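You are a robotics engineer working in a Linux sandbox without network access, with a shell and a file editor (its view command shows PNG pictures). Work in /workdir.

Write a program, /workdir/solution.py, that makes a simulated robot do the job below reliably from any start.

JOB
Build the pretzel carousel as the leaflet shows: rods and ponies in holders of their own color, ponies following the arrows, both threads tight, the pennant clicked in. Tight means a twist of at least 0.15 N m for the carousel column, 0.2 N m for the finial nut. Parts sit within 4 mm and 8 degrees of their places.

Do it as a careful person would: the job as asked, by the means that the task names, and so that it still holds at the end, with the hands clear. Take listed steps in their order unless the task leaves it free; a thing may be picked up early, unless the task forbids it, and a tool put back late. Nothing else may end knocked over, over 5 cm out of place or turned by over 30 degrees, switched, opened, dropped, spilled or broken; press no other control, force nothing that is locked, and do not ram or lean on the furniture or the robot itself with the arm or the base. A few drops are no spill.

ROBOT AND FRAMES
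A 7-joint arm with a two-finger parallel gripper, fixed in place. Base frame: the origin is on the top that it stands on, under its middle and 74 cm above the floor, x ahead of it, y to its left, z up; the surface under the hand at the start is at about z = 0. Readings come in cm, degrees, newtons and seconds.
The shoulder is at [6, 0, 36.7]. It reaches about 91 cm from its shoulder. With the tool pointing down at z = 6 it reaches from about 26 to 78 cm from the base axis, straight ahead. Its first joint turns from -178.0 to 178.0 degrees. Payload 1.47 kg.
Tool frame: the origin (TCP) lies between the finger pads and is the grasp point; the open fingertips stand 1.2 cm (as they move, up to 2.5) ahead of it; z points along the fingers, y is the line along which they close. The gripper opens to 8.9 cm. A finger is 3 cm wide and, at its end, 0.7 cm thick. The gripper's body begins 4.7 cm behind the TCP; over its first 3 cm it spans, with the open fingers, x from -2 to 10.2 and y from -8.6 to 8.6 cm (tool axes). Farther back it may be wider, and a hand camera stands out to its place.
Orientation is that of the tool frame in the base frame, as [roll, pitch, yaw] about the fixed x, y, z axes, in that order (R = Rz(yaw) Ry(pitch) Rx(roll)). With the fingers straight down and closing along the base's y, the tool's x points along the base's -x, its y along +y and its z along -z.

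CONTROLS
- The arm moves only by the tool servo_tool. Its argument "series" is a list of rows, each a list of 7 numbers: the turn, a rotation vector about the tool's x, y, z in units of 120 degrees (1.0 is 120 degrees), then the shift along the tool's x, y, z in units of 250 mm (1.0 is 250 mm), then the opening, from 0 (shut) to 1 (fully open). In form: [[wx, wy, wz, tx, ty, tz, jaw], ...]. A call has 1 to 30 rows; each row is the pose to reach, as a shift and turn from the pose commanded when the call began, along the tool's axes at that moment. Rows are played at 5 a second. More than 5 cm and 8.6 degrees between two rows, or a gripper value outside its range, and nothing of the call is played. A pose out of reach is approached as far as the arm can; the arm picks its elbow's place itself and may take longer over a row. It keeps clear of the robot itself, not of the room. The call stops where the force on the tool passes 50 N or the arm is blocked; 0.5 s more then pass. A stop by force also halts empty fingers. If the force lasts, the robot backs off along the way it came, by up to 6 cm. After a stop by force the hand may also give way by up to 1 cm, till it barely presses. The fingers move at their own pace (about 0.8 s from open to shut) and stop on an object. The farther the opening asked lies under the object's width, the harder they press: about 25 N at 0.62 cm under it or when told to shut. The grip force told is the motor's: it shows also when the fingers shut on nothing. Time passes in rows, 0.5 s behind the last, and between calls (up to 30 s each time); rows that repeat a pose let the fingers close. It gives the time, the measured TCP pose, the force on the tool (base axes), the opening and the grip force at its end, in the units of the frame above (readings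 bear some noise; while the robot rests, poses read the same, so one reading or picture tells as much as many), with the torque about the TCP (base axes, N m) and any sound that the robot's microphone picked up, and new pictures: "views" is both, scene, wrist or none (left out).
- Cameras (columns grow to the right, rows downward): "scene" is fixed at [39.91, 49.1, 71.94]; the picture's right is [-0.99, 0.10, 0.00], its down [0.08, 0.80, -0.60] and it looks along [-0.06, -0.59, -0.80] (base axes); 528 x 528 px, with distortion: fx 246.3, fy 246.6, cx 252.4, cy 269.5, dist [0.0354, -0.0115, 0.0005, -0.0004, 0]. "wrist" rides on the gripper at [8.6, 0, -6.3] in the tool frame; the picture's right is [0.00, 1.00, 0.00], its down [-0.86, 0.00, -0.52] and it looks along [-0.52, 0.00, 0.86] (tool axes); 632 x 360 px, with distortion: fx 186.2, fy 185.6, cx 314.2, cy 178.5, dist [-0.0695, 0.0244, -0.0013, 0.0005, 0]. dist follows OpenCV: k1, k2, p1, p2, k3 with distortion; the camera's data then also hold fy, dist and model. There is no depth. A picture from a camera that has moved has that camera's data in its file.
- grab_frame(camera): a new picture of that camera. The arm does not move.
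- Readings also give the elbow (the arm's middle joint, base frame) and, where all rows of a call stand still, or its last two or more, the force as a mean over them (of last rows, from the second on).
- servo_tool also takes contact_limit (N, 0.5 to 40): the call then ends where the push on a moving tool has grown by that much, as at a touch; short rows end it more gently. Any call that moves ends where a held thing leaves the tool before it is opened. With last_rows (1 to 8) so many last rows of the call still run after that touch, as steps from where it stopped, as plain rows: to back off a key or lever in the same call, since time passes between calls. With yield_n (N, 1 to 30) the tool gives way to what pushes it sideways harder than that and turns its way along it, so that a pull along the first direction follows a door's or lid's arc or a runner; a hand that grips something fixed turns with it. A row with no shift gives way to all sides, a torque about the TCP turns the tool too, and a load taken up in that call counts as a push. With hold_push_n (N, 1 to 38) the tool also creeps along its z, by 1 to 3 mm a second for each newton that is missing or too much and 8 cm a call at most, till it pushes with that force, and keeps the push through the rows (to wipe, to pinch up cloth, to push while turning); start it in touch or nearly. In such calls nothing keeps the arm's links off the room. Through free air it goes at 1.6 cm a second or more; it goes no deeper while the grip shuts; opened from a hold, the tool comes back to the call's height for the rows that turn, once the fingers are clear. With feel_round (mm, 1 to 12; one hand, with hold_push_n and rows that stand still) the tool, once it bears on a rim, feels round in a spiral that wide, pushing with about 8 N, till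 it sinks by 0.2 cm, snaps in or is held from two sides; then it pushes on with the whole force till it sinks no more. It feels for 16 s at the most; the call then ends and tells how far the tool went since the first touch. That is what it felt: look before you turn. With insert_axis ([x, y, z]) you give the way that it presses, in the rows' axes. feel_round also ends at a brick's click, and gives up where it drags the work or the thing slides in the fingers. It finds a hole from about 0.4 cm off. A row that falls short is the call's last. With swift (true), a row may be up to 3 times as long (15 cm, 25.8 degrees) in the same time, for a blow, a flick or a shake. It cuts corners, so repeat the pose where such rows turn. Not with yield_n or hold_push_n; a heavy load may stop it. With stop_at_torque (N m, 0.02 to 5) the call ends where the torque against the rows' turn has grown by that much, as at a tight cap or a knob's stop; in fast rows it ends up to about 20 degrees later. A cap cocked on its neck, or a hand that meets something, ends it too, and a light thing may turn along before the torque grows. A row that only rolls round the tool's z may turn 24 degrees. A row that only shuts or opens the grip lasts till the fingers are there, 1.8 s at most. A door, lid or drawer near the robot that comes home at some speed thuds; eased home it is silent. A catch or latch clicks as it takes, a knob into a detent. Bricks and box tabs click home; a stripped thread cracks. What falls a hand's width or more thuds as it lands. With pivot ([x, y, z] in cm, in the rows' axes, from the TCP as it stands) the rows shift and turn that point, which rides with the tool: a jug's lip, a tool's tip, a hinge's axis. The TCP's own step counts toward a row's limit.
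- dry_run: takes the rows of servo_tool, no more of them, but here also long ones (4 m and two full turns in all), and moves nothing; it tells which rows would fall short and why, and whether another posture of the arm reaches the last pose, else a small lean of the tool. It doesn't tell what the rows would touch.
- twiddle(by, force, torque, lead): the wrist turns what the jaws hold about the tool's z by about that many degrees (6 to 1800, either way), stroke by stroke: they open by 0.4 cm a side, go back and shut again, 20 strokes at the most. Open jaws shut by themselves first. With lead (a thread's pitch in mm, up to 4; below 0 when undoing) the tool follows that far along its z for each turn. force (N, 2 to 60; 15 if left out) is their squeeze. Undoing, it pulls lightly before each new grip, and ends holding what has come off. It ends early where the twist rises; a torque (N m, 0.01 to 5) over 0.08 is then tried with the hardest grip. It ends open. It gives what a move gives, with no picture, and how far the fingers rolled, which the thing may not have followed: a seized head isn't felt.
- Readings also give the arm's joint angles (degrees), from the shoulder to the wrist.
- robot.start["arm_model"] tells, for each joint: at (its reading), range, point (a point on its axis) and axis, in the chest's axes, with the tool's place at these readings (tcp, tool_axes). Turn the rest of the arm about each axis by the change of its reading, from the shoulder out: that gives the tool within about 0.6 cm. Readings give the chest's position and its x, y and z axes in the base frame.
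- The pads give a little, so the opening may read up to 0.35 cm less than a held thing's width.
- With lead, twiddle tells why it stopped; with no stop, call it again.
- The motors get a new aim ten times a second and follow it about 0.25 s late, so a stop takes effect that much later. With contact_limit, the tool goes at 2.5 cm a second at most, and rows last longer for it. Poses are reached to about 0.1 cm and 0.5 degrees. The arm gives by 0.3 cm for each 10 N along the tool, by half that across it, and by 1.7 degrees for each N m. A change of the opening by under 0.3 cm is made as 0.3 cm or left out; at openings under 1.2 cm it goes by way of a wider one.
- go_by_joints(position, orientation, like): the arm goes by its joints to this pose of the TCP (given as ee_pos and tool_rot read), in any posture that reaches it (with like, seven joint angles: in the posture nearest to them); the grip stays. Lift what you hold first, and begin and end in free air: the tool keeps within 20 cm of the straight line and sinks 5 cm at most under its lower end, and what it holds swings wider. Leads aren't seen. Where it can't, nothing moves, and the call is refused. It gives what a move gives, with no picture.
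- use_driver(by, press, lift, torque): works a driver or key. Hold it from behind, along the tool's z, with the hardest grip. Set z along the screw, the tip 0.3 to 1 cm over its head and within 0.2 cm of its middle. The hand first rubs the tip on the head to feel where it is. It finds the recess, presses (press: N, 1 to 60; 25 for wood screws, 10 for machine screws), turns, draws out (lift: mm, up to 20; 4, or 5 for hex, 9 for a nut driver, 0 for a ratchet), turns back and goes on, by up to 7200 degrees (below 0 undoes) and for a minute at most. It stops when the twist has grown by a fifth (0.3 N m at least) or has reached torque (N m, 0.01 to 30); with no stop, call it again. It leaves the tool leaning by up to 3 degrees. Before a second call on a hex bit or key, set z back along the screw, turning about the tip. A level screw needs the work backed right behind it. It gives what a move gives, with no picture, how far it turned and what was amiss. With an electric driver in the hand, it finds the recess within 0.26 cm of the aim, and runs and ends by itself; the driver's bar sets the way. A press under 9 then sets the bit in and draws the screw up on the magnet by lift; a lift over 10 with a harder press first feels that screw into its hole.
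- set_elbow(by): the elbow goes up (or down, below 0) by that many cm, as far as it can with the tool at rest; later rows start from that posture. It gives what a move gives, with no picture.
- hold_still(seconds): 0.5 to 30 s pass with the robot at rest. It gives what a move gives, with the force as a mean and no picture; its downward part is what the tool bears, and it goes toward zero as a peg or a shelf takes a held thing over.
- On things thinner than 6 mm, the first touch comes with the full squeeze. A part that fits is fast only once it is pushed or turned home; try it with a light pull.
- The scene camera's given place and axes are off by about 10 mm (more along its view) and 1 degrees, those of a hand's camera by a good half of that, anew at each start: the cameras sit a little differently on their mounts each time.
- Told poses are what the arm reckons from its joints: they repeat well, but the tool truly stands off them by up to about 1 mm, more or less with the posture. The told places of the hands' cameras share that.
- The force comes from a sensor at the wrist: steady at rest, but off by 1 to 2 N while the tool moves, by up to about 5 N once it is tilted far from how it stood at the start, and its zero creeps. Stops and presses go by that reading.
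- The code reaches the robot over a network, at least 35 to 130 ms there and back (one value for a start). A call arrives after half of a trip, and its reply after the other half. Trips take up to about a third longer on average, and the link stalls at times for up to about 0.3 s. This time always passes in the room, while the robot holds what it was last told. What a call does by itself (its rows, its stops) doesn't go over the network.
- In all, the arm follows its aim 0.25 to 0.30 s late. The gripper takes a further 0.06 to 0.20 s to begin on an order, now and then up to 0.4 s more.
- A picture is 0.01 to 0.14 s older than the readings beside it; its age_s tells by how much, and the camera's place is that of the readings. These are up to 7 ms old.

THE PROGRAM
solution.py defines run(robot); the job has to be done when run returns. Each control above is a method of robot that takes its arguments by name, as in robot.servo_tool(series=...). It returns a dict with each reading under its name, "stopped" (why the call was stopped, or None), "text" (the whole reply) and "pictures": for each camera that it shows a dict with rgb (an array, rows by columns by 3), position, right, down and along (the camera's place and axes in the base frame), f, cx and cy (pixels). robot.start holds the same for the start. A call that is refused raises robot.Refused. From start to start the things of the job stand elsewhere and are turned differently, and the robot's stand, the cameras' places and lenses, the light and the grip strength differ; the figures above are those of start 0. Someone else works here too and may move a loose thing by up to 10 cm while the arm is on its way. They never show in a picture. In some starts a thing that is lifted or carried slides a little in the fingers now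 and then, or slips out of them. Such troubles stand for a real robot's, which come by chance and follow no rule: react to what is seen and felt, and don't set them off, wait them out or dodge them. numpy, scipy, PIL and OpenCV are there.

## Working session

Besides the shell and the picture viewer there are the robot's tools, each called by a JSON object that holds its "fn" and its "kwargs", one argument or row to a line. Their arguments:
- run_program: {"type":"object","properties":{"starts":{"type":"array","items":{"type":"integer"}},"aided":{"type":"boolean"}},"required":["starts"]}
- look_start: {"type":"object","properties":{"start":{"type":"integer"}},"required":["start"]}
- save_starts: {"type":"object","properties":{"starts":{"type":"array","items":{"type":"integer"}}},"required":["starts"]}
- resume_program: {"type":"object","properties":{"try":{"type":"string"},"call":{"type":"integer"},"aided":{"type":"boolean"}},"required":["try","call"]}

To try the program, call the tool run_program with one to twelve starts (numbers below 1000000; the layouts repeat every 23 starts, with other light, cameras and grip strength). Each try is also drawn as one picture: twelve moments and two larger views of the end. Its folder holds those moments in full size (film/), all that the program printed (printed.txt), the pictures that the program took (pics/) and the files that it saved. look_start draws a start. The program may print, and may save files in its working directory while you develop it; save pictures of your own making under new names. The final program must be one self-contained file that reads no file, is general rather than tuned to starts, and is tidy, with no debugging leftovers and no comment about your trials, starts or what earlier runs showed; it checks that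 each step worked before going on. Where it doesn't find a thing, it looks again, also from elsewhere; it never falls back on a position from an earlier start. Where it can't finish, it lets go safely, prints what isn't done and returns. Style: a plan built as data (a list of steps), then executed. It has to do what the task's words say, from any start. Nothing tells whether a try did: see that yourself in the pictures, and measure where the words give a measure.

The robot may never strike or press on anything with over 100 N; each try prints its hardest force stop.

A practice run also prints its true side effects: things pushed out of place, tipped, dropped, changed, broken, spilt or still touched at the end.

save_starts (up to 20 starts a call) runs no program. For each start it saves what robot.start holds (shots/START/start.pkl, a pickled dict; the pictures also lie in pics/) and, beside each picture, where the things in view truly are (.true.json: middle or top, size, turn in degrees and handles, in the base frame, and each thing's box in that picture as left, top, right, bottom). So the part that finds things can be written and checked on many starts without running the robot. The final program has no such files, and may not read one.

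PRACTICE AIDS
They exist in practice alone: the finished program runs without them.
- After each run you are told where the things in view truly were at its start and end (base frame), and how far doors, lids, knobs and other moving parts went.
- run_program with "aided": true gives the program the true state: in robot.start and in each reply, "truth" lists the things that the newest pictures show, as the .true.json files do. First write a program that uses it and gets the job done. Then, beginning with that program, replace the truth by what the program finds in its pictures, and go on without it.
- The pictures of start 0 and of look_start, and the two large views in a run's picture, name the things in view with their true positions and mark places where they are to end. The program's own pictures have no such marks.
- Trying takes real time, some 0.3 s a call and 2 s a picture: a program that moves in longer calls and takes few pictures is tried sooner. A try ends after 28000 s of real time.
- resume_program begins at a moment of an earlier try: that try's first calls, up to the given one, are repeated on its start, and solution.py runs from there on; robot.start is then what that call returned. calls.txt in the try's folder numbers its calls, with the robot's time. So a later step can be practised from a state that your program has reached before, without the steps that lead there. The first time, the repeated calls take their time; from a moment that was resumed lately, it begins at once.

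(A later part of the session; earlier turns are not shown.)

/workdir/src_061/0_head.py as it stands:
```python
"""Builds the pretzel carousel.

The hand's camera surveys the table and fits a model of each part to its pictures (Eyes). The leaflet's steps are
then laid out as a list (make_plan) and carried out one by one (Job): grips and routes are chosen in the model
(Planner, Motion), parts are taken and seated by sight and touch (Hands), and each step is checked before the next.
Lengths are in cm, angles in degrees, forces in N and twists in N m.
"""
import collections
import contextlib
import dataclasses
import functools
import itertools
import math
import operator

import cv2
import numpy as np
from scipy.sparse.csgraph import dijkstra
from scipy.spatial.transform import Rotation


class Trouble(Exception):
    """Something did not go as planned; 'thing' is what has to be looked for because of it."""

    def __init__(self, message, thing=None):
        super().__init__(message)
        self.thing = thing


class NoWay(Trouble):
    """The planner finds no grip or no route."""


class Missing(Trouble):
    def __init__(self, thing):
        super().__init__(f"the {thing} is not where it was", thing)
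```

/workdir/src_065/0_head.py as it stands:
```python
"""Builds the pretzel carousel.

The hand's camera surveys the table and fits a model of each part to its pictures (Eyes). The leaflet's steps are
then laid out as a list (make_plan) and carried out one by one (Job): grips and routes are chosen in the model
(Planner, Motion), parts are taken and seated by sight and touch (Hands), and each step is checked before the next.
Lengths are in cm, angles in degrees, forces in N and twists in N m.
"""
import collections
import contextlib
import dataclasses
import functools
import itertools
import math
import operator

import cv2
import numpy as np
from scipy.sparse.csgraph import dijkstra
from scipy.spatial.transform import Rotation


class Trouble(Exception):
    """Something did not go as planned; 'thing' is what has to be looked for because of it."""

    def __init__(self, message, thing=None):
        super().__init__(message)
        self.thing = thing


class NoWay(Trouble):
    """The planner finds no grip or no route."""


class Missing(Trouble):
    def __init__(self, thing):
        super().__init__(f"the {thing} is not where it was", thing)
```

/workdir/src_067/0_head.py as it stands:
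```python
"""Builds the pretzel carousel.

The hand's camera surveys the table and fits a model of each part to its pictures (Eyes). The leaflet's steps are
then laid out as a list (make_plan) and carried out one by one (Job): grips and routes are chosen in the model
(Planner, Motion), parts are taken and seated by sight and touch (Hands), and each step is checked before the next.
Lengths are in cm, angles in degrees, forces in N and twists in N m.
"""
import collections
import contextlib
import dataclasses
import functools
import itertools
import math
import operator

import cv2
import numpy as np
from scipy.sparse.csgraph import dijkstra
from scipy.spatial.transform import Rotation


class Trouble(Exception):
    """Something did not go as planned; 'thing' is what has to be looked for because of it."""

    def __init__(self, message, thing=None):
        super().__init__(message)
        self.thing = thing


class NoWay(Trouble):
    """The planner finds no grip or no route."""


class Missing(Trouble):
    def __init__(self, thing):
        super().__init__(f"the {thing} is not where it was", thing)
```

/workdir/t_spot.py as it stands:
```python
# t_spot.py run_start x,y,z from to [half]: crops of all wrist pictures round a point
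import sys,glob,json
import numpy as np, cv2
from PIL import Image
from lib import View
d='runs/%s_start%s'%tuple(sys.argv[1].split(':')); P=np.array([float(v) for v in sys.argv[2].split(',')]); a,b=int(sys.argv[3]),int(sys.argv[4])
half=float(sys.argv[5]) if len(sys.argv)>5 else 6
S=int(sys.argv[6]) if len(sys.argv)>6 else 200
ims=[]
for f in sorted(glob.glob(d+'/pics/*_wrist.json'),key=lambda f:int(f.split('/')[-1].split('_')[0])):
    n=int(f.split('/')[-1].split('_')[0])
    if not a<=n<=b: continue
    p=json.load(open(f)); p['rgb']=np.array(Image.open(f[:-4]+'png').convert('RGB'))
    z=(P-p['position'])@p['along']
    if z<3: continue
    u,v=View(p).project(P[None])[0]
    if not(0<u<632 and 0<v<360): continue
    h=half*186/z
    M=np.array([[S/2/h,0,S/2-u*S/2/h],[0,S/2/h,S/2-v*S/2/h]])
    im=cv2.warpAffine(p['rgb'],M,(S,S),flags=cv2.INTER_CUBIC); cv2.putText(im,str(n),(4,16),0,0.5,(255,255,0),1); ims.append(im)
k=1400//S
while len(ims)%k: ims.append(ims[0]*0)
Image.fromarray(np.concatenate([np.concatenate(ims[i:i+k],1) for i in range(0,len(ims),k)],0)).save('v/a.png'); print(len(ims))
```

{"fn": "run_program", "kwargs": {
  "starts": [1080,1079,1077,1071,1066,1076],
  "aided": true
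}}

```text
start 1080: the program ran to its end; ended at 1027 s after 418 calls; force stops 0; side effects: none; picture: runs/069_start1080/film.png
truly, at the start (base frame, cm): carousel base middle [39.5, 8.1, 2.1], turned 51.0 degrees; rod guide middle [64.7, 13.2, 1.0], turned -137.0 degrees; pink pretzel rod middle [25.6, -1.4, 7.4], turned 43.0 degrees; white pretzel rod middle [33.4, -9.8, 7.4], turned 43.0 degrees; pink pretzel rod middle [28.2, -4.2, 7.4], turned 43.0 degrees; white pretzel rod middle [35.9, -12.6, 7.4], turned 43.0 degrees; pink pretzel rod middle [30.8, -7.0, 7.4], turned 43.0 degrees; white pretzel rod middle [38.5, -15.4, 7.4], turned 43.0 degrees; blue pony middle [16.9, -14.5, 4.0], turned -126.0 degrees; yellow pony middle [21.7, -18.0, 4.0], turned -126.0 degrees; purple pony middle [26.6, -21.5, 4.0], turned -126.0 degrees; blue pony middle [11.9, -21.5, 4.0], turned -126.0 degrees; yellow pony middle [16.7, -25.0, 4.0], turned -126.0 degrees; purple pony middle [21.6, -28.5, 4.0], turned -126.0 degrees; striped canopy middle [79.3, 26.1, 2.9], turned -147.0 degrees; carousel column middle [47.1, 28.2, 1.1], turned -6.0 degrees
truly, at the end (base frame, cm): carousel base middle [39.4, 8.1, 2.1], turned 51.0 degrees; rod guide middle [64.7, 13.2, 1.0], turned -137.0 degrees; pink pretzel rod middle [25.7, -1.4, 7.4], turned 43.0 degrees; white pretzel rod middle [33.4, -9.8, 7.4], turned 43.0 degrees; pink pretzel rod middle [28.2, -4.2, 7.4], turned 43.0 degrees; white pretzel rod middle [35.9, -12.6, 7.4], turned 43.0 degrees; pink pretzel rod middle [30.8, -7.0, 7.4], turned 43.0 degrees; white pretzel rod middle [38.5, -15.4, 7.4], turned 42.0 degrees; blue pony middle [16.9, -14.5, 4.0], turned -126.0 degrees;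 yellow pony middle [21.7, -18.0, 4.0], turned -126.0 degrees; purple pony middle [26.6, -21.5, 4.0], turned -126.0 degrees; blue pony middle [11.9, -21.5, 4.0], turned -126.0 degrees; yellow pony middle [16.7, -25.0, 4.0], turned -126.0 degrees; purple pony middle [21.6, -28.5, 4.0], turned -126.0 degrees; striped canopy middle [39.4, 8.2, 15.9], turned -150.0 degrees; finial nut middle [39.4, 8.1, 20.2], turned 102.0 degrees
prepared
done: make room round the base
screw on the column: the column is not where it was
done: screw on the column
seat the canopy: the canopy is not where it was
done: seat the canopy
done: screw on the finial nut
click in the pennant: something is in the way
click in the pennant: something is in the way
click in the pennant: something is in the way
click in the pennant: something is in the way
click in the pennant: something is in the way
click in the pennant: something is in the way
click in the pennant: something is in the way
click in the pennant: something is in the way
click in the pennant: something is in the way
click in the pennant: something is in the way
click in the pennant: something is in the way
click in the pennant: something is in the way
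not done: click in the pennant

start 1079: the program ran to its end; ended at 1918 s after 772 calls; force stops 0; side effects: none; picture: runs/069_start1079/film.png
truly, at the start (base frame, cm): carousel base middle [47.1, 1.3, 2.1], turned -136.0 degrees; rod guide middle [63.4, 14.5, 1.0], turned -121.0 degrees; pink pretzel rod middle [25.7, 0.3, 7.4], turned 40.0 degrees; white pretzel rod middle [33.1, -8.4, 7.4], turned 40.0 degrees; pink pretzel rod middle [28.2, -2.6, 7.4], turned 40.0 degrees; white pretzel rod middle [35.5, -11.3, 7.4], turned 40.0 degrees; pink pretzel rod middle [30.6, -5.5, 7.4], turned 40.0 degrees; white pretzel rod middle [38.0, -14.2, 7.4], turned 40.0 degrees; blue pony middle [16.3, -15.8, 4.0], turned -113.0 degrees; yellow pony middle [21.8, -18.2, 4.0], turned -113.0 degrees; purple pony middle [27.3, -20.6, 4.0], turned -113.0 degrees; blue pony middle [12.9, -23.7, 4.0], turned -113.0 degrees; yellow pony middle [18.4, -26.1, 4.0], turned -113.0 degrees; purple pony middle [23.9, -28.5, 4.0], turned -113.0 degrees; striped canopy middle [73.7, 31.1, 2.9], turned 48.0 degrees; carousel column middle [41.9, 27.0, 1.1], turned 32.0 degrees
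truly, at the end (base frame, cm): carousel base middle [47.1, 1.3, 2.1], turned -136.0 degrees; rod guide middle [63.4, 14.5, 1.0], turned -121.0 degrees; pink pretzel rod middle [25.7, 0.3, 7.4], turned 40.0 degrees; white pretzel rod middle [33.1, -8.4, 7.4], turned 40.0 degrees; pink pretzel rod middle [28.2, -2.6, 7.4], turned 40.0 degrees; white pretzel rod middle [35.5, -11.3, 7.4], turned 40.0 degrees; pink pretzel rod middle [30.6, -5.5, 7.4], turned 40.0 degrees; white pretzel rod middle [38.0, -14.2, 7.4], turned 40.0 degrees; blue pony middle [16.3, -15.8, 4.0], turned -113.0 degrees; yellow pony middle [21.8, -18.2, 4.0], turned -113.0 degrees; purple pony middle [27.3, -20.6, 4.0], turned -113.0 degrees; blue pony middle [12.9, -23.7, 4.0], turned -113.0 degrees; yellow pony middle [18.4, -26.1, 4.0], turned -113.0 degrees; purple pony middle [23.9, -28.5, 4.0], turned -113.0 degrees; striped canopy middle [47.0, 1.2, 15.9], turned 28.0 degrees; carousel column middle [47.1, 1.3, 11.2], turned -41.0 degrees
prepared
done: make room round the base
done: screw on the column
done: seat the canopy
done: screw on the finial nut
click in the pennant: no grip serves for the pennant
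click in the pennant: no grip serves for the pennant
click in the pennant: the pennant is not where it was
click in the pennant: the pennant is not where it was
click in the pennant: the pennant doesn't go in
done: make room round the base
click in the pennant: the pennant doesn't go in
done: make room round the base
click in the pennant: the pennant is not where it was
click in the pennant: the pennant is not where it was
click in the pennant: the pennant is not where it was
click in the pennant: the pennant is not where it was
click in the pennant: the pennant is not where it was
click in the pennant: the pennant is not where it was
not done: click in the pennant

start 1077: the program ran to its end; ended at 654 s after 211 calls; force stops 0; side effects: none; picture: runs/069_start1077/film.png
truly, at the start (base frame, cm): carousel base middle [32.3, 36.0, 2.1], turned -86.0 degrees; rod guide middle [34.8, 56.5, 1.0], turned -165.0 degrees; pink pretzel rod middle [20.9, 21.8, 7.4], turned 87.0 degrees; white pretzel rod middle [32.3, 21.2, 7.4], turned 87.0 degrees; pink pretzel rod middle [24.7, 21.6, 7.4], turned 87.0 degrees; white pretzel rod middle [36.1, 21.0, 7.4], turned 87.0 degrees; pink pretzel rod middle [28.5, 21.4, 7.4], turned 87.0 degrees; white pretzel rod middle [39.9, 20.8, 7.4], turned 87.0 degrees; blue pony middle [28.3, 1.9, 4.0], turned -54.0 degrees; yellow pony middle [33.1, 5.4, 4.0], turned -54.0 degrees; purple pony middle [37.9, 9.0, 4.0], turned -54.0 degrees; blue pony middle [33.3, -5.1, 4.0], turned -54.0 degrees; yellow pony middle [38.2, -1.5, 4.0], turned -54.0 degrees; purple pony middle [43.0, 2.0, 4.0], turned -54.0 degrees; striped canopy middle [33.2, 77.6, 2.9], turned 54.0 degrees; carousel column middle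 [14.8, 33.2, 1.1], turned 4.0 degrees
truly, at the end (base frame, cm): carousel base middle [32.3, 36.0, 2.1], turned -86.0 degrees; rod guide middle [34.8, 56.5, 1.0], turned -165.0 degrees; pink pretzel rod middle [20.9, 21.8, 7.4], turned 87.0 degrees; white pretzel rod middle [32.3, 21.2, 7.4], turned 87.0 degrees; pink pretzel rod middle [24.7, 21.6, 7.4], turned 87.0 degrees; white pretzel rod middle [36.1, 21.0, 7.4], turned 87.0 degrees; pink pretzel rod middle [28.5, 21.4, 7.4], turned 87.0 degrees; white pretzel rod middle [39.9, 20.8, 7.4], turned 87.0 degrees; blue pony middle [28.3, 1.9, 4.0], turned -54.0 degrees; yellow pony middle [33.1, 5.4, 4.0], turned -54.0 degrees; purple pony middle [37.9, 9.0, 4.0], turned -54.0 degrees; blue pony middle [33.3, -5.1, 4.0], turned -54.0 degrees; yellow pony middle [38.2, -1.5, 4.0], turned -54.0 degrees; purple pony middle [43.0, 2.0, 4.0], turned -54.0 degrees; striped canopy middle [32.2, 35.9, 15.9], turned 63.0 degrees; finial nut middle [32.3, 36.0, 20.2], turned 172.0 degrees
prepared
done: make room round the base
done: screw on the column
done: seat the canopy
done: screw on the finial nut
given up: AttributeError("'NoneType' object has no attribute 'grip'")
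not done: click in the pennant

start 1071: the program ran to its end; ended at 1401 s after 582 calls; force stops 0; side effects: none; picture: runs/069_start1071/film.png
truly, at the start (base frame, cm): carousel base middle [40.3, 28.1, 2.1], turned 101.0 degrees; rod guide middle [19.8, 29.6, 1.0], turned 22.0 degrees; pink pretzel rod middle [57.2, 11.8, 7.4], turned 179.0 degrees; white pretzel rod middle [57.5, 23.2, 7.4], turned 179.0 degrees; pink pretzel rod middle [57.3, 15.6, 7.4], turned 179.0 degrees; white pretzel rod middle [57.6, 27.0, 7.4], turned 179.0 degrees; pink pretzel rod middle [57.4, 19.4, 7.4], turned 179.0 degrees; white pretzel rod middle [57.7, 30.8, 7.4], turned 179.0 degrees; blue pony middle [68.9, 19.0, 4.0], turned -10.0 degrees; yellow pony middle [69.9, 24.9, 4.0], turned -10.0 degrees; purple pony middle [70.9, 30.8, 4.0], turned -10.0 degrees; blue pony middle [77.3, 17.5, 4.0], turned -10.0 degrees; yellow pony middle [78.3, 23.4, 4.0], turned -10.0 degrees; purple pony middle [79.3, 29.4, 4.0], turned -10.0 degrees; striped canopy middle [-2.1, 30.9, 2.9], turned -43.0 degrees; carousel column middle [44.3, 6.4, 1.1], turned -133.0 degrees
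truly, at the end (base frame, cm): carousel base middle [40.3, 27.9, 2.1], turned 99.0 degrees; rod guide middle [19.8, 29.6, 1.0], turned 22.0 degrees; pink pretzel rod middle [57.1, 11.8, 7.4], turned 178.0 degrees; white pretzel rod middle [57.4, 23.2, 7.4], turned 178.0 degrees; pink pretzel rod middle [57.2, 15.6, 7.4], turned 178.0 degrees; white pretzel rod middle [57.5, 27.0, 7.4], turned 178.0 degrees; pink pretzel rod middle [57.3, 19.4, 7.4], turned 178.0 degrees; white pretzel rod middle [57.7, 30.8, 7.4], turned 178.0 degrees; blue pony middle [68.9, 19.0, 4.0], turned -10.0 degrees; yellow pony middle [69.9, 24.9, 4.0], turned -10.0 degrees; purple pony middle [70.9, 30.8, 4.0], turned -10.0 degrees; blue pony middle [77.3, 17.5, 4.0], turned -10.0 degrees; yellow pony middle [78.3, 23.4, 4.0], turned -10.0 degrees; purple pony middle [79.3, 29.4, 4.0], turned -10.0 degrees; striped canopy middle [40.3, 27.9, 15.9], turned -20.0 degrees; finial nut middle [40.3, 27.9, 20.2], turned -114.0 degrees
prepared
done: make room round the base
done: screw on the column
done: seat the canopy
done: screw on the finial nut
click in the pennant: the pennant is not where it was
click in the pennant: the pennant is not where it was
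click in the pennant: the pennant is not where it was
click in the pennant: the pennant is not where it was
click in the pennant: the pennant is not where it was
click in the pennant: the pennant is not where it was
click in the pennant: things don't stand as planned
click in the pennant: the pennant is not where it was
click in the pennant: no grip serves for the pennant
click in the pennant: no grip serves for the pennant
click in the pennant: no grip serves for the pennant
click in the pennant: no grip serves for the pennant
not done: click in the pennant

start 1066: the program ran to its end; ended at 2023 s after 889 calls; force stops 0; side effects: none; picture: runs/069_start1066/film.png
truly, at the start (base frame, cm): carousel base middle [40.6, 23.7, 2.1], turned 2.0 degrees; rod guide middle [20.6, 27.4, 1.0], turned -7.0 degrees; pink pretzel rod middle [58.8, 12.0, 7.4], turned -178.0 degrees; white pretzel rod middle [58.3, 23.4, 7.4], turned -178.0 degrees; pink pretzel rod middle [58.6, 15.8, 7.4], turned -178.0 degrees; white pretzel rod middle [58.2, 27.2, 7.4], turned -178.0 degrees; pink pretzel rod middle [58.5, 19.6, 7.4], turned -178.0 degrees; white pretzel rod middle [58.1, 31.0, 7.4], turned -178.0 degrees; blue pony middle [69.5, 20.4, 4.0], turned 12.0 degrees; yellow pony middle [68.3, 26.3, 4.0], turned 12.0 degrees; purple pony middle [67.1, 32.1, 4.0], turned 12.0 degrees; blue pony middle [77.9, 22.1, 4.0], turned 12.0 degrees; yellow pony middle [76.7, 28.0, 4.0], turned 12.0 degrees; purple pony middle [75.5, 33.9, 4.0], turned 12.0 degrees; striped canopy middle [-3.0, 30.9, 2.9], turned 59.0 degrees; carousel column middle [35.8, 4.2, 1.1], turned -31.0 degrees
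truly, at the end (base frame, cm): carousel base middle [40.6, 23.7, 2.1], turned 2.0 degrees; rod guide middle [20.6, 27.4, 1.0], turned -7.0 degrees; pink pretzel rod middle [58.8, 11.8, 7.4], turned -178.0 degrees; white pretzel rod middle [58.3, 23.2, 7.4], turned -178.0 degrees; pink pretzel rod middle [58.6, 15.6, 7.4], turned -178.0 degrees; white pretzel rod middle [58.2, 27.0, 7.4], turned -178.0 degrees; pink pretzel rod middle [58.5, 19.5, 7.4], turned -178.0 degrees; white pretzel rod middle [58.0, 30.8, 7.4], turned -178.0 degrees; blue pony middle [69.5, 20.4, 4.0], turned 12.0 degrees; yellow pony middle [68.3, 26.3, 4.0], turned 12.0 degrees; purple pony middle [67.1, 32.1, 4.0], turned 12.0 degrees; blue pony middle [77.9, 22.1, 4.0], turned 12.0 degrees; yellow pony middle [76.7, 28.0, 4.0], turned 12.0 degrees; purple pony middle [75.5, 33.9, 4.0], turned 12.0 degrees; striped canopy middle [40.6, 23.7, 15.9], turned 53.0 degrees; carousel column middle [40.6, 23.7, 11.2], turned -13.0 degrees
prepared
done: make room round the base
done: screw on the column
done: seat the canopy
screw on the finial nut: the finial nut is not where it was
done: screw on the finial nut
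click in the pennant: the fingers don't get round the pennant
click in the pennant: the pennant is not where it was
click in the pennant: no grip serves for the pennant
click in the pennant: the pennant doesn't go in
done: make room round the base
click in the pennant: the arm was stopped on its way: the held thing left the tool; the commanded pose is now the measured one
click in the pennant: no grip serves for the pennant
click in the pennant: the pennant is not where it was
click in the pennant: the pennant is not where it was
click in the pennant: the pennant is not where it was
click in the pennant: the pennant is not where it was
click in the pennant: the pennant is not where it was
click in the pennant: the pennant is not where it was
not done: click in the pennant

start 1076: the program ran to its end; ended at 657 s after 220 calls; force stops 0; side effects: none; picture: runs/069_start1076/film.png
truly, at the start (base frame, cm): carousel base middle [37.8, -2.5, 2.1], turned -135.0 degrees; rod guide middle [53.1, 8.2, 1.0], turned -153.0 degrees; pink pretzel rod middle [22.0, -6.1, 7.4], turned 49.0 degrees; white pretzel rod middle [30.6, -13.5, 7.4], turned 49.0 degrees; pink pretzel rod middle [24.9, -8.6, 7.4], turned 49.0 degrees; white pretzel rod middle [33.5, -16.0, 7.4], turned 49.0 degrees; pink pretzel rod middle [27.8, -11.0, 7.4], turned 49.0 degrees; white pretzel rod middle [36.4, -18.5, 7.4], turned 49.0 degrees; blue pony middle [17.9, -18.9, 4.0], turned -156.0 degrees; yellow pony middle [20.3, -24.4, 4.0], turned -156.0 degrees; purple pony middle [22.7, -29.9, 4.0], turned -156.0 degrees; blue pony middle [10.0, -22.3, 4.0], turned -156.0 degrees; yellow pony middle [12.4, -27.8, 4.0], turned -156.0 degrees; purple pony middle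 [14.8, -33.3, 4.0], turned -156.0 degrees; striped canopy middle [72.3, 21.2, 2.9], turned -14.0 degrees; carousel column middle [22.2, 5.1, 1.1], turned -152.0 degrees
truly, at the end (base frame, cm): carousel base middle [37.8, -2.5, 2.1], turned -135.0 degrees; rod guide middle [53.1, 8.2, 1.0], turned -153.0 degrees; pink pretzel rod middle [22.0, -6.1, 7.4], turned 49.0 degrees; white pretzel rod middle [30.6, -13.5, 7.4], turned 49.0 degrees; pink pretzel rod middle [24.9, -8.6, 7.4], turned 49.0 degrees; white pretzel rod middle [33.5, -16.0, 7.4], turned 49.0 degrees; pink pretzel rod middle [27.8, -11.0, 7.4], turned 49.0 degrees; white pretzel rod middle [36.4, -18.5, 7.4], turned 49.0 degrees; blue pony middle [17.9, -18.9, 4.0], turned -156.0 degrees; yellow pony middle [20.3, -24.4, 4.0], turned -156.0 degrees; purple pony middle [22.7, -29.9, 4.0], turned -156.0 degrees; blue pony middle [10.0, -22.3, 4.0], turned -156.0 degrees; yellow pony middle [12.4, -27.8, 4.0], turned -156.0 degrees; purple pony middle [14.8, -33.3, 4.0], turned -156.0 degrees; striped canopy middle [37.8, -2.4, 15.9], turned -35.0 degrees; finial nut middle [37.8, -2.5, 20.2], turned 85.0 degrees
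prepared
done: make room round the base
done: screw on the column
seat the canopy: the canopy is not where it was
done: seat the canopy
done: screw on the finial nut
given up: AttributeError("'NoneType' object has no attribute 'grip'")
not done: click in the pennant
```

```bash
cd /workdir; cp solution.py sol_drag.py; cat src_067/*.py > /dev/null; cat mk.sh; for s in 1079 1071 1066; do echo == $s; awk '/done: screw on the finial/{f=1} f' runs/069_start$s/log.txt | grep -n "^##\|locate\|thud" | cut -c1-150 | head -42; done; echo; awk '/done: screw on the finial/{f=1} f' runs/069_start1080/log.txt | grep -v "fit \|go_by" | cut -c1-200 | sed -n 8,22p
```

```text
cat src/0_head.py src/[a-y]_*.py > lib.py
== 1079
1:## done: screw on the finial nut [579s]
36:   locate pennant 3 conv 0.89 tilt 90 
37:## DRAG IN 0 [39.1  9.3  0.3] [39.1  9.3  0.3]
62:   locate pennant 3 conv 0.86 tilt 90 
63:## DRAG OUT [39.1  9.2  0.3] gap 0.2 [39.1 17.2  0.3]
87:   locate pennant 3 conv 0.84 tilt 90 
88:## NOW [39.1  9.2  0.3]
112:   locate pennant 3 conv 0.80 tilt 90 
136:   locate pennant 3 conv 0.80 tilt 90 
160:   locate pennant 3 conv 0.79 tilt 90 
184:   locate pennant 3 conv 0.79 tilt 90 
208:   locate pennant 3 conv 0.83 tilt 90 
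232:   locate pennant 3 conv 0.81 tilt 90 
233:## click in the pennant: no grip serves for the pennant [1007s]
241:   locate pennant 3 conv 0.85 tilt 90 
267:   locate pennant 3 conv 0.78 tilt 90 
293:   locate pennant 3 conv 0.79 tilt 90 
319:   locate pennant 3 conv 0.79 tilt 90 
345:   locate pennant 3 conv 0.79 tilt 90 
371:   locate pennant 3 conv 0.80 tilt 90 
397:   locate pennant 3 conv 0.82 tilt 90 
398:## click in the pennant: no grip serves for the pennant [1333s]
406:   locate pennant 3 conv 0.89 tilt 90 
414:## click in the pennant: the pennant is not where it was [1374s]
423:   locate pennant 3 conv 0.83 tilt 90 
444:## click in the pennant: the pennant is not where it was [1415s]
459:   locate pennant 3 conv 0.92 tilt 90 
483:## OFFSET -0.9 [0.89 0.1  0.  ]
506:## click in the pennant: the pennant doesn't go in [1503s]
519:   locate base 3 conv 0.57 tilt 0 | at [47.1, 1.3, 2.1] err [ 0.   -0.    0.01] tilt 0
520:   locate base 3 conv 0.57 tilt 0 | at [47.1, 1.3, 2.1] err [ 0.   -0.    0.01] tilt 0
521:## done: make room round the base [1531s]
540:## click in the pennant: the pennant doesn't go in [1563s]
552:   locate base 3 conv 0.59 tilt 0 | at [47.1, 1.3, 2.1] err [-0.   -0.02  0.01] tilt 0
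553:   locate base 3 conv 0.59 tilt 0 | at [47.1, 1.3, 2.1] err [-0.   -0.02  0.01] tilt 0
554:## done: make room round the base [1596s]
567:   locate pennant 3 conv 0.93 tilt 90 
579:## click in the pennant: the pennant is not where it was [1650s]
591:   locate pennant 3 conv 0.91 tilt 90 
604:## click in the pennant: the pennant is not where it was [1688s]
618:   locate pennant 3 conv 0.85 tilt 89 
634:## click in the pennant: the pennant is not where it was [1730s]
== 1071
1:## done: screw on the finial nut [665s]
41:   locate pennant 3 conv 0.85 tilt 90 
42:## DRAG IN 1.0 [32.4 16.2  0.3] [32.9 17.   0.3]
70:   locate pennant 3 conv 0.86 tilt 90 
71:## DRAG OUT [32.8 16.9  0.3] gap 1.5 [36.8  9.9  0.3]
97:   locate pennant 3 conv 0.77 tilt 90 
98:## NOW [36.6 10.7  0.2]
116:## click in the pennant: the pennant is not where it was [813s]
126:   locate pennant 3 conv 0.79 tilt 90 
140:## click in the pennant: the pennant is not where it was [848s]
151:   locate pennant 3 conv 0.83 tilt 90 
164:## click in the pennant: the pennant is not where it was [881s]
176:   locate pennant 3 conv 0.77 tilt 90 
193:## click in the pennant: the pennant is not where it was [913s]
205:   locate pennant 3 conv 0.76 tilt 90 
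217:## click in the pennant: the pennant is not where it was [944s]
228:   locate pennant 3 conv 0.80 tilt 90 
239:## click in the pennant: the pennant is not where it was [978s]
250:   locate pennant 3 conv 0.81 tilt 90 
263:## OFFSET -0.9 [-0.85  0.3   0.  ]
270:## click in the pennant: things don't stand as planned [1022s]
288:    ['heard: thud']
300:## click in the pennant: the pennant is not where it was [1055s]
311:   locate pennant 3 conv 0.37 tilt 71 
321:   locate pennant 6 conv 0.40 tilt 88 
346:   locate pennant 8 conv 0.58 tilt 138 
360:   locate pennant 4 conv 0.40 tilt 22 
361:## click in the pennant: no grip serves for the pennant [1184s]
368:   locate pennant 3 conv 0.28 tilt 90 
378:   locate pennant 6 conv 0.64 tilt 129 
379:## click in the pennant: no grip serves for the pennant [1233s]
389:   locate pennant 3 conv 0.48 tilt 90 
398:   locate pennant 6 conv 0.43 tilt 84 
423:   locate pennant 8 conv 0.44 tilt 115 
440:   locate pennant 4 conv 0.78 tilt 90 
441:## click in the pennant: no grip serves for the pennant [1388s]
450:   locate pennant 3 conv 0.43 tilt 90 
459:   locate pennant 6 conv 0.82 tilt 90 
460:## click in the pennant: no grip serves for the pennant [1435s]
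469:   locate pennant 3 conv 0.78 tilt 90 
471:## not done: click in the pennant [1459s]
472:## end real 1459s cpu 294s mem 388
== 1066
1:## done: screw on the finial nut [615s]
46:   locate pennant 3 conv 0.88 tilt 90 
47:## DRAG IN 1.8 [35.9 11.1  0.3] [36.5 12.8  0.3]
78:   locate pennant 3 conv 0.77 tilt 88 
79:## DRAG OUT [36.4 12.2  0.2] gap 1.5 [40.4  5.2  0.2]
105:   locate pennant 3 conv 0.73 tilt 90 
106:## NOW [36.2 12.5  0.3]
118:## click in the pennant: the fingers don't get round the pennant [764s]
129:   locate pennant 3 conv 0.80 tilt 90 
144:## click in the pennant: the pennant is not where it was [809s]
157:   locate pennant 3 conv 0.74 tilt 90 
184:   locate pennant 3 conv 0.48 tilt 140 
197:   locate pennant 6 conv 0.63 tilt 90 
225:   locate pennant 3 conv 0.54 tilt 146 
237:   locate pennant 6 conv 0.43 tilt 94 
260:   locate pennant 8 conv 0.21 tilt 5 
275:   locate pennant 4 conv 0.22 tilt 33 
276:## click in the pennant: no grip serves for the pennant [1071s]
285:   locate pennant 3 conv 0.66 tilt 90 
299:   locate pennant 6 conv 0.71 tilt 90 
328:   locate pennant 3 conv 0.87 tilt 90 
341:## OFFSET -0.9 [ 0.03 -0.9   0.  ]
360:## click in the pennant: the pennant doesn't go in [1227s]
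372:   locate base 3 conv 0.46 tilt 0 | at [40.6, 23.7, 2.1] err [ 0.08 -0.02  0.01] tilt 0
373:   locate base 3 conv 0.46 tilt 0 | at [40.6, 23.7, 2.1] err [ 0.08 -0.02  0.01] tilt 0
398:   locate base 8 conv 0.60 tilt 0 | at [40.6, 23.7, 2.1] err [ 0.08 -0.06  0.01] tilt 0
399:## done: make room round the base [1312s]
405:    ['heard: thud', 'stopped: the held thing left the tool']
406:## click in the pennant: the arm was stopped on its way: the held thing left the tool; the commanded pose is now the measured one [1331s]
415:   locate pennant 3 conv 0.43 tilt 90 
425:   locate pennant 6 conv 0.66 tilt 90 
456:   locate pennant 3 conv 0.71 tilt 89 
486:   locate pennant 3 conv 0.69 tilt 90 
497:   locate pennant 6 conv 0.69 tilt 90 
525:   locate pennant 3 conv 0.71 tilt 90 
554:   locate pennant 3 conv 0.68 tilt 94 
565:   locate pennant 6 conv 0.69 tilt 95 
566:## click in the pennant: no grip serves for the pennant [1617s]
575:   locate pennant 3 conv 0.75 tilt 90 
605:   locate pennant 3 conv 0.67 tilt 84 
616:   locate pennant 6 conv 0.68 tilt 90 
646:   locate pennant 3 conv 0.75 tilt 90 

215 servo  n1 d0.00 dq3 0 t 630.3 [22.58, 1.82, 6.11] [175.4, 32.4, 71.8] F [-1.1, 0.3, 0.7] T [0.07, -0.09, 0.05] w 0.61 q [24, 9, 2, 168, -50, 35, 4]
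216 servo  n3 d1.80 dq3 2 t 631.6 [22.59, 1.85, 7.96] [175.3, 32.4, 71.8] F [-0.5, -0.2, 0.5] T [0.05, -0.1, 0.03] w 0.61 q [25, 3, 4, 170, -44, 38, -2]
217 servo  n12 d12.00 dq3 1 t 634.6 [22.49, 1.83, 19.98] [175.3, 32.4, 71.8] F [-0.6, 0.0, 0.7] T [0.05, -0.11, 0.04] w 0.61 q [32, -34, 5, 171, -22, 68, -25]
220 pic p048
221 servo {'contact_limit': 7.0} n2 d2.30 dq3 -0 t 640.8 [33.3, 19.09, 8.31] [180.0, 38.4, 104.8] F [-0.8, -0.2, 0.5] T [0.05, -0.11, 0.08] w 0.61 q [49, 24, 2, 136, -40, 53, -20]
222 pic p049
223 servo {'contact_limit': 7.0} n2 d2.50 dq3 -1 t 642.7 [33.29, 19.08, 5.84] [180.0, 38.4, 104.8] F [-0.9, -0.2, 0.6] T [0.06, -0.12, 0.09] w 0.61 q [49, 28, 2, 135, -42, 51, -18]
224 servo {'contact_limit': 3.0} n10 d2.00 dq3 -0 t 644.5 [33.33, 19.08, 4.87] [180.0, 38.4, 104.8] F [-0.7, 0.0, 0.8] T [0.04, -0.09, 0.07] w 0.61 q [50, 30, 1, 134, -42, 50, -17]
    ['stopped in row 6: TOUCH']
225 servo  n1 d0.00 dq3 0 t 645.8 [33.33, 19.08, 4.87] [-179.9, 38.4, 104.8] F [-0.8, 0.2, 0.5] T [0.01, -0.11, 0.08] w 2.39 q [50, 30, 1, 134, -42, 50, -17]
226 servo  n2 d0.95 dq3 0 t 646.8 [33.3, 19.02, 5.79] [180.0, 38.4, 104.8] F [-1.0, 0.1, 0.3] T [0.0, -0.14, 0.09] w 2.39 q [49, 28, 2, 135, -42, 51, -17]
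227 servo  n5 d4.80 dq3 2 t 648.4 [33.27, 19.07, 10.68] [179.9, 38.3, 104.8] F [-0.4, -0.1, 0.4] T [0.03, -0.05, 0.04] w 2.39 q [48, 19, 3, 137, -38, 56, -22]
230 pic p050
232 pic p051
234 pic p052
```

```bash
cd /workdir && cat > pl.sh <<'EOF'
awk '/done: screw on the finial/{f=1} f' runs/$(echo $1 | sed 's/:/_start/')/log.txt | sed -n $2,$3p | grep -v "go_by" | sed -E "s/ T \[[^]]*\]//; s/ q \[.*//; s/dq3 -?[0-9]+ t [0-9.]+//; s/\{'contact_limit': ([0-9]+).0\}/L\1/; s/servo //" | cut -c1-140
EOF
sh pl.sh 069:1079 64 80; echo; sh pl.sh 069:1071 99 116; echo;  sh pl.sh 069:1071 128 140; echo; sh pl.sh 069:1080 30 52
```

```text
208  n1 d0.00  [34.93, 13.03, 17.94] [179.9, 0.1, 140.0] F [0.1, 0.0, 0.3] w 0.0
210 pic p048
   fit pennant  n92 m0.85 [-0.05  0.    0.01] [-0.   0.   0.1] 
211 L7 n6 d14.30  [38.41, 11.03, 6.62] [-150.1, 0.0, 179.9] F [-0.8, 0.6, 2.5] w 0.0
212 pic p049
   fit pennant  n82 m0.61 [ 0.36 -0.16 -0.01] [ 0. -0. -3.] 
213 L7 n2 d2.53  [38.77, 11.04, 4.13] [-150.1, 0.0, 177.4] F [-0.9, 0.8, 2.2] w 0.0
214 L4 n4 d1.00  [38.76, 11.06, 3.09] [-150.2, 0.0, 177.4] F [-0.9, 0.7, 2.3] w 0.0
215  n2 d0.10  [38.75, 11.05, 3.02] [-150.2, 0.0, 177.4] F [-1.0, 0.7, 2.2] w 0.0
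216  n2 d0.10  [38.76, 11.06, 2.93] [-150.1, 0.0, 177.4] F [-1.3, 0.5, 3.4] w 0.0
217  n2 d0.10  [38.76, 11.07, 2.92] [-150.1, 0.0, 177.3] F [-1.9, 0.2, 5.6] w 0.0
218  n2 d0.10  [38.76, 11.07, 2.9] [-150.0, 0.1, 177.3] F [-2.7, -0.1, 8.3] w 0.0
219 L14 n17 d8.00  [38.76, 19.06, 2.72] [-150.0, 0.1, 177.2] F [-0.8, 0.6, 2.3] w 0.0
220  n3 d1.49  [38.78, 19.06, 4.2] [-150.0, 0.1, 177.2] F [-1.0, 0.6, 2.2] w 0.0
221  n8 d8.01  [38.73, 11.08, 4.11] [-150.0, 0.1, 177.2] F [-1.0, 0.8, 2.3] w 0.0
222  n16 d16.80  [38.43, 11.09, 20.84] [-150.0, 0.1, 177.3] F [-0.9, 0.7, 2.2] w 0.0

267  n1 d0.00  [32.26, 13.69, 17.99] [179.9, 0.0, 139.8] F [-0.7, 0.8, 0.3] w 5.68
269 pic p055
   fit pennant  n86 m0.87 [-0.03  0.05  0.01] [-0.  0. -0.] 
270 L7 n2 d1.98  [36.79, 11.28, 17.46] [-179.6, 2.3, 124.6] F [-1.0, 0.9, 0.6] w 5.68
271 L7 n2 d1.98  [36.82, 11.33, 15.46] [-179.6, 2.3, 124.6] F [-1.1, 0.6, 0.1] w 5.68
272 L7 n2 d1.98  [36.81, 11.3, 13.46] [-179.6, 2.3, 124.6] F [-1.3, 0.7, 0.2] w 5.68
273 L7 n2 d1.98  [36.82, 11.27, 11.51] [-179.6, 2.3, 124.6] F [-0.6, 0.8, 0.1] w 5.68
274 L7 n2 d1.98  [36.82, 11.26, 9.55] [-179.7, 2.3, 124.6] F [-0.9, 0.8, 0.1] w 5.68
275 L7 n2 d1.98  [36.82, 11.25, 7.57] [-179.6, 2.3, 124.6] F [-1.0, 0.8, 0.1] w 5.68
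276 L7 n2 d1.19  [36.81, 11.32, 6.35] [-179.6, 2.3, 124.6] F [-0.9, 0.6, 0.6] w 5.68
277 pic p056
   fit pennant  n86 m0.73 [ 0.13 -0.09 -0.01] [ 0.  -0.  -1.2] 
278 L7 n2 d1.79  [36.92, 11.24, 4.53] [-179.6, 2.3, 124.0] F [-1.0, 0.8, -0.1] w 5.68
279 L7 n2 d0.71  [36.91, 11.23, 3.85] [-179.6, 2.3, 123.5] F [-1.0, 1.0, 0.2] w 5.68
280 L4 n4 d1.00  [36.91, 11.22, 2.9] [-179.6, 2.3, 123.5] F [-0.8, 0.5, 0.5] w 5.68
281  n1 d0.00  [37.07, 11.3, 3.03] [180.0, 2.3, 123.5] F [0.9, 1.9, 5.0] w 0.0
## click in the pennant: the pennant is not where it was [813s]

294 pic p060
   fit pennant  n95 m0.78 [ 0.13  0.02 -0.01] [ 0.  -0.  -0.1] 
295 L7 n2 d1.92  [36.14, 9.27, 6.71] [-179.9, -15.2, 35.9] F [-0.9, 0.6, -0.3] w 4.83
296 L7 n2 d0.38  [36.1, 9.27, 6.3] [-179.9, -15.1, 35.9] F [-1.1, 0.9, -0.3] w 4.83
297 pic p061
   fit pennant  n95 m0.71 [-0.23 -0.18 -0.01] [-0.  -0.  -0.5] 
298 L7 n2 d1.80  [35.96, 9.12, 4.57] [-179.9, -15.1, 35.3] F [-1.0, 1.0, 0.1] w 4.83
299 L7 n2 d0.72  [35.85, 9.02, 3.88] [-179.9, -15.2, 35.3] F [-1.0, 0.8, -0.3] w 4.83
300 L4 n4 d1.00  [35.86, 9.12, 2.86] [-179.9, -15.1, 35.3] F [-0.7, 0.9, -0.3] w 4.83
301  n1 d0.00  [35.86, 9.12, 2.86] [-179.9, -15.2, 35.3] F [-0.8, 0.8, -0.4] w 0.0
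## click in the pennant: the pennant is not where it was [848s]

226  n2 d0.95  [33.3, 19.02, 5.79] [180.0, 38.4, 104.8] F [-1.0, 0.1, 0.3] w 2.39
227  n5 d4.80  [33.27, 19.07, 10.68] [179.9, 38.3, 104.8] F [-0.4, -0.1, 0.4] w 2.39
230 pic p050
232 pic p051
234 pic p052
   locate pennant 3 conv 0.83 tilt 6 
## DRAG IN 0 [33.6 17.4  2.7] [33.6 17.4  2.7]
235  n1 d0.00  [28.2, 19.83, 20.38] [-180.0, 0.0, 159.9] F [-0.6, 0.3, 0.6] w 0.0
238 pic p053
   fit pennant  n82 m0.72 [ 0.01  0.03 -0.03] [-0.  -0.   0.4] 
239 L7 n2 d1.10  [33.66, 19.45, 9.86] [-149.2, 12.9, 173.1] F [-0.8, 0.1, 0.8] w 0.0
240 pic p054
   fit pennant  n80 m0.72 [-0.06  0.05 -0.02] [-0.  -0.   0.5] 
241 L7 n2 d2.50  [33.6, 19.49, 7.34] [-149.1, 12.9, 173.6] F [-0.7, -0.2, 0.7] w 0.0
242 L4 n4 d1.00  [33.62, 19.53, 6.49] [-149.1, 12.9, 173.6] F [-0.6, 0.1, 1.2] w 0.0
    ['stopped in row 4: TOUCH']
243  n2 d0.10  [33.63, 19.55, 6.48] [-149.1, 12.9, 173.6] F [-1.1, -0.1, 3.5] w 0.0
```

```bash
cd /workdir && sh pl.sh 069:1080 53 105 | grep -v "fit \|pic "; echo; sh pl.sh 069:1079 470 506 | grep -v "fit "; python3 t_spot.py 069:1079 39.1,9.3,0.3 200 262 5 230
```

```text
244  n2 d0.10  [33.69, 19.59, 6.47] [-149.0, 12.9, 173.6] F [-0.8, -0.2, 6.4] w 0.0
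245 L14 n2 d0.00  [33.69, 19.59, 6.47] [-149.0, 12.9, 173.6] F [-0.9, -0.1, 6.2] w 0.0
246  n3 d1.68  [33.67, 19.57, 7.96] [-149.1, 12.9, 173.6] F [-0.9, 0.1, 0.4] w 0.0
247  n2 d0.61  [33.58, 19.46, 7.35] [-149.1, 12.9, 173.6] F [-0.8, 0.0, 0.6] w 0.0
248  n5 d3.60  [33.67, 19.4, 10.95] [-149.1, 12.9, 173.6] F [-0.7, 0.1, 0.8] w 0.0
   locate pennant 3 conv 0.81 tilt 6 
## DRAG OUT [33.6 17.3  2.8] gap -0.0 [33.6 25.3  2.8]
256  n1 d0.00  [28.13, 19.43, 20.37] [179.8, 0.1, 160.0] F [-0.8, 0.3, 0.5] w 0.0
260 L7 n2 d1.10  [33.66, 19.49, 9.9] [-149.1, 13.0, 172.8] F [-0.8, 0.1, 0.5] w 0.0
262 L7 n2 d2.50  [33.61, 19.51, 7.39] [-149.1, 13.0, 172.8] F [-0.6, 0.2, 0.5] w 0.0
263 L4 n4 d1.00  [33.64, 19.54, 6.47] [-149.1, 13.0, 172.8] F [-0.7, 0.1, 3.4] w 0.0
264  n2 d0.10  [33.7, 19.59, 6.46] [-149.0, 13.1, 172.8] F [-0.5, -0.2, 6.3] w 0.0
265  n2 d0.10  [33.7, 19.59, 6.45] [-149.0, 13.1, 172.8] F [-0.6, -0.3, 6.5] w 0.0
266  n2 d0.10  [33.7, 19.58, 6.44] [-149.0, 13.1, 172.8] F [-0.5, -0.2, 8.9] w 0.0
267 L14 n18 d8.00  [33.62, 27.5, 6.11] [-149.1, 13.0, 172.8] F [-0.5, -0.1, 0.5] w 0.0
268  n3 d1.50  [33.65, 27.5, 7.7] [-149.2, 13.0, 172.8] F [-0.7, 0.3, 0.5] w 0.0
269  n8 d7.97  [33.57, 19.55, 7.46] [-149.1, 13.0, 172.8] F [-0.8, 0.1, 0.5] w 0.0
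270  n5 d3.60  [33.63, 19.4, 11.01] [-149.1, 13.0, 172.8] F [-0.7, 0.2, 0.6] w 0.0
   locate pennant 3 conv 0.83 tilt 90 
## NOW [36.6 20.   0.3]
278  n1 d0.00  [28.09, 27.45, 20.46] [179.9, 0.1, 160.0] F [-0.4, 0.2, 0.6] w 0.0
281 L7 n6 d13.10  [36.53, 21.8, 7.25] [-179.8, 15.2, 104.2] F [-0.7, 0.1, 0.6] w 0.0
283 L7 n2 d2.50  [36.53, 21.75, 4.75] [-179.7, 15.2, 104.2] F [-0.7, 0.1, 1.0] w 0.0
284 L4 n4 d1.00  [36.55, 21.76, 3.73] [-179.7, 15.2, 104.2] F [-0.6, 0.3, 0.7] w 0.0
285  n2 d0.10  [36.58, 21.8, 3.64] [-179.8, 15.2, 104.2] F [-0.7, 0.2, 0.8] w 0.0
286  n2 d0.10  [36.6, 21.81, 3.54] [-179.8, 15.2, 104.2] F [-0.6, 0.3, 0.8] w 0.0
287  n2 d0.10  [36.6, 21.8, 3.43] [-179.8, 15.2, 104.2] F [-0.8, 0.3, 0.9] w 0.0
288  n2 d0.10  [36.61, 21.81, 3.32] [-179.8, 15.2, 104.2] F [-0.7, 0.2, 0.8] w 0.0

561 L7 n2 d1.98  [29.95, 5.12, 13.98] [-179.8, 0.0, -173.9] F [-0.2, -0.2, 0.3] w 4.91
562 L7 n2 d1.98  [29.98, 5.22, 11.97] [-179.8, 0.0, -173.9] F [0.0, -0.1, 0.2] w 4.91
563 L7 n2 d1.98  [29.9, 5.16, 10.01] [-179.8, 0.0, -173.9] F [-0.2, -0.2, 0.3] w 4.91
564 L7 n2 d1.98  [29.91, 5.13, 8.02] [-179.9, 0.0, -174.3] F [0.0, -0.3, 0.3] w 4.91
565 L7 n2 d1.98  [29.86, 5.09, 6.07] [-179.8, 0.0, -174.4] F [-0.3, -0.2, 0.5] w 4.91
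566 pic p130
567 L7 n2 d1.79  [29.95, 5.17, 4.25] [-179.8, 0.0, -174.4] F [0.0, -0.4, 0.5] w 4.91
568 L7 n2 d0.72  [29.95, 5.14, 3.53] [-179.8, 0.0, -173.8] F [0.0, -0.3, 0.2] w 4.91
569 L4 n4 d1.00  [29.96, 5.15, 2.49] [-179.8, 0.0, -173.9] F [0.1, -0.2, 0.5] w 4.91
570  n1 d0.00  [29.95, 5.16, 2.5] [-179.9, 0.0, -173.9] F [-0.1, -0.2, 0.5] w 3.86
571  n2 d1.00  [30.0, 5.1, 3.54] [-179.8, 0.0, -173.9] F [0.1, -0.2, 0.3] w 3.86
572  n14 d14.40  [29.96, 5.13, 17.96] [-179.9, 0.0, -173.9] F [-0.2, -0.4, 0.3] w 3.86
## OFFSET -0.9 [0.89 0.1  0.  ]
579 pic p131
580 L7 n2 d2.05  [48.32, 2.95, 27.21] [-156.9, -89.8, -129.0] F [-0.2, 0.9, 5.8] w 3.86
581 pic p132
582 L7 n2 d1.70  [48.4, 2.97, 25.52] [-157.1, -89.8, -128.8] F [0.0, 0.8, 5.5] w 3.86
583 L3 n13 d2.80  [48.44, 2.96, 24.57] [-155.1, -89.8, -130.8] F [-0.3, 0.8, 6.2] w 3.86
    ['stopped in row 6: TOUCH']
584 L4 n21 d1.90  [48.45, 2.95, 24.57] [-159.2, -89.8, -126.7] F [-0.5, 1.1, 6.6] w 3.86
    ['stopped in row 4: TOUCH']
585 pic p133
586 pic p134
587 {'hold_push_n': 5, 'feel_round': 4, 'insert_axis': [-1.0, 0.0, 0.0]} n3 d0.00  [48.2, 2.89, 23.36] [39.9, -89.2, 33.9] F [-0.6, 1.4, 6.5
    ['the tool went since the first touch: [-0.2, -0.04, -1.21]', 'stopped in row 3: it sank and bears again, or is held from two sides']
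## click in the pennant: the pennant doesn't go in [1503s]
18
```

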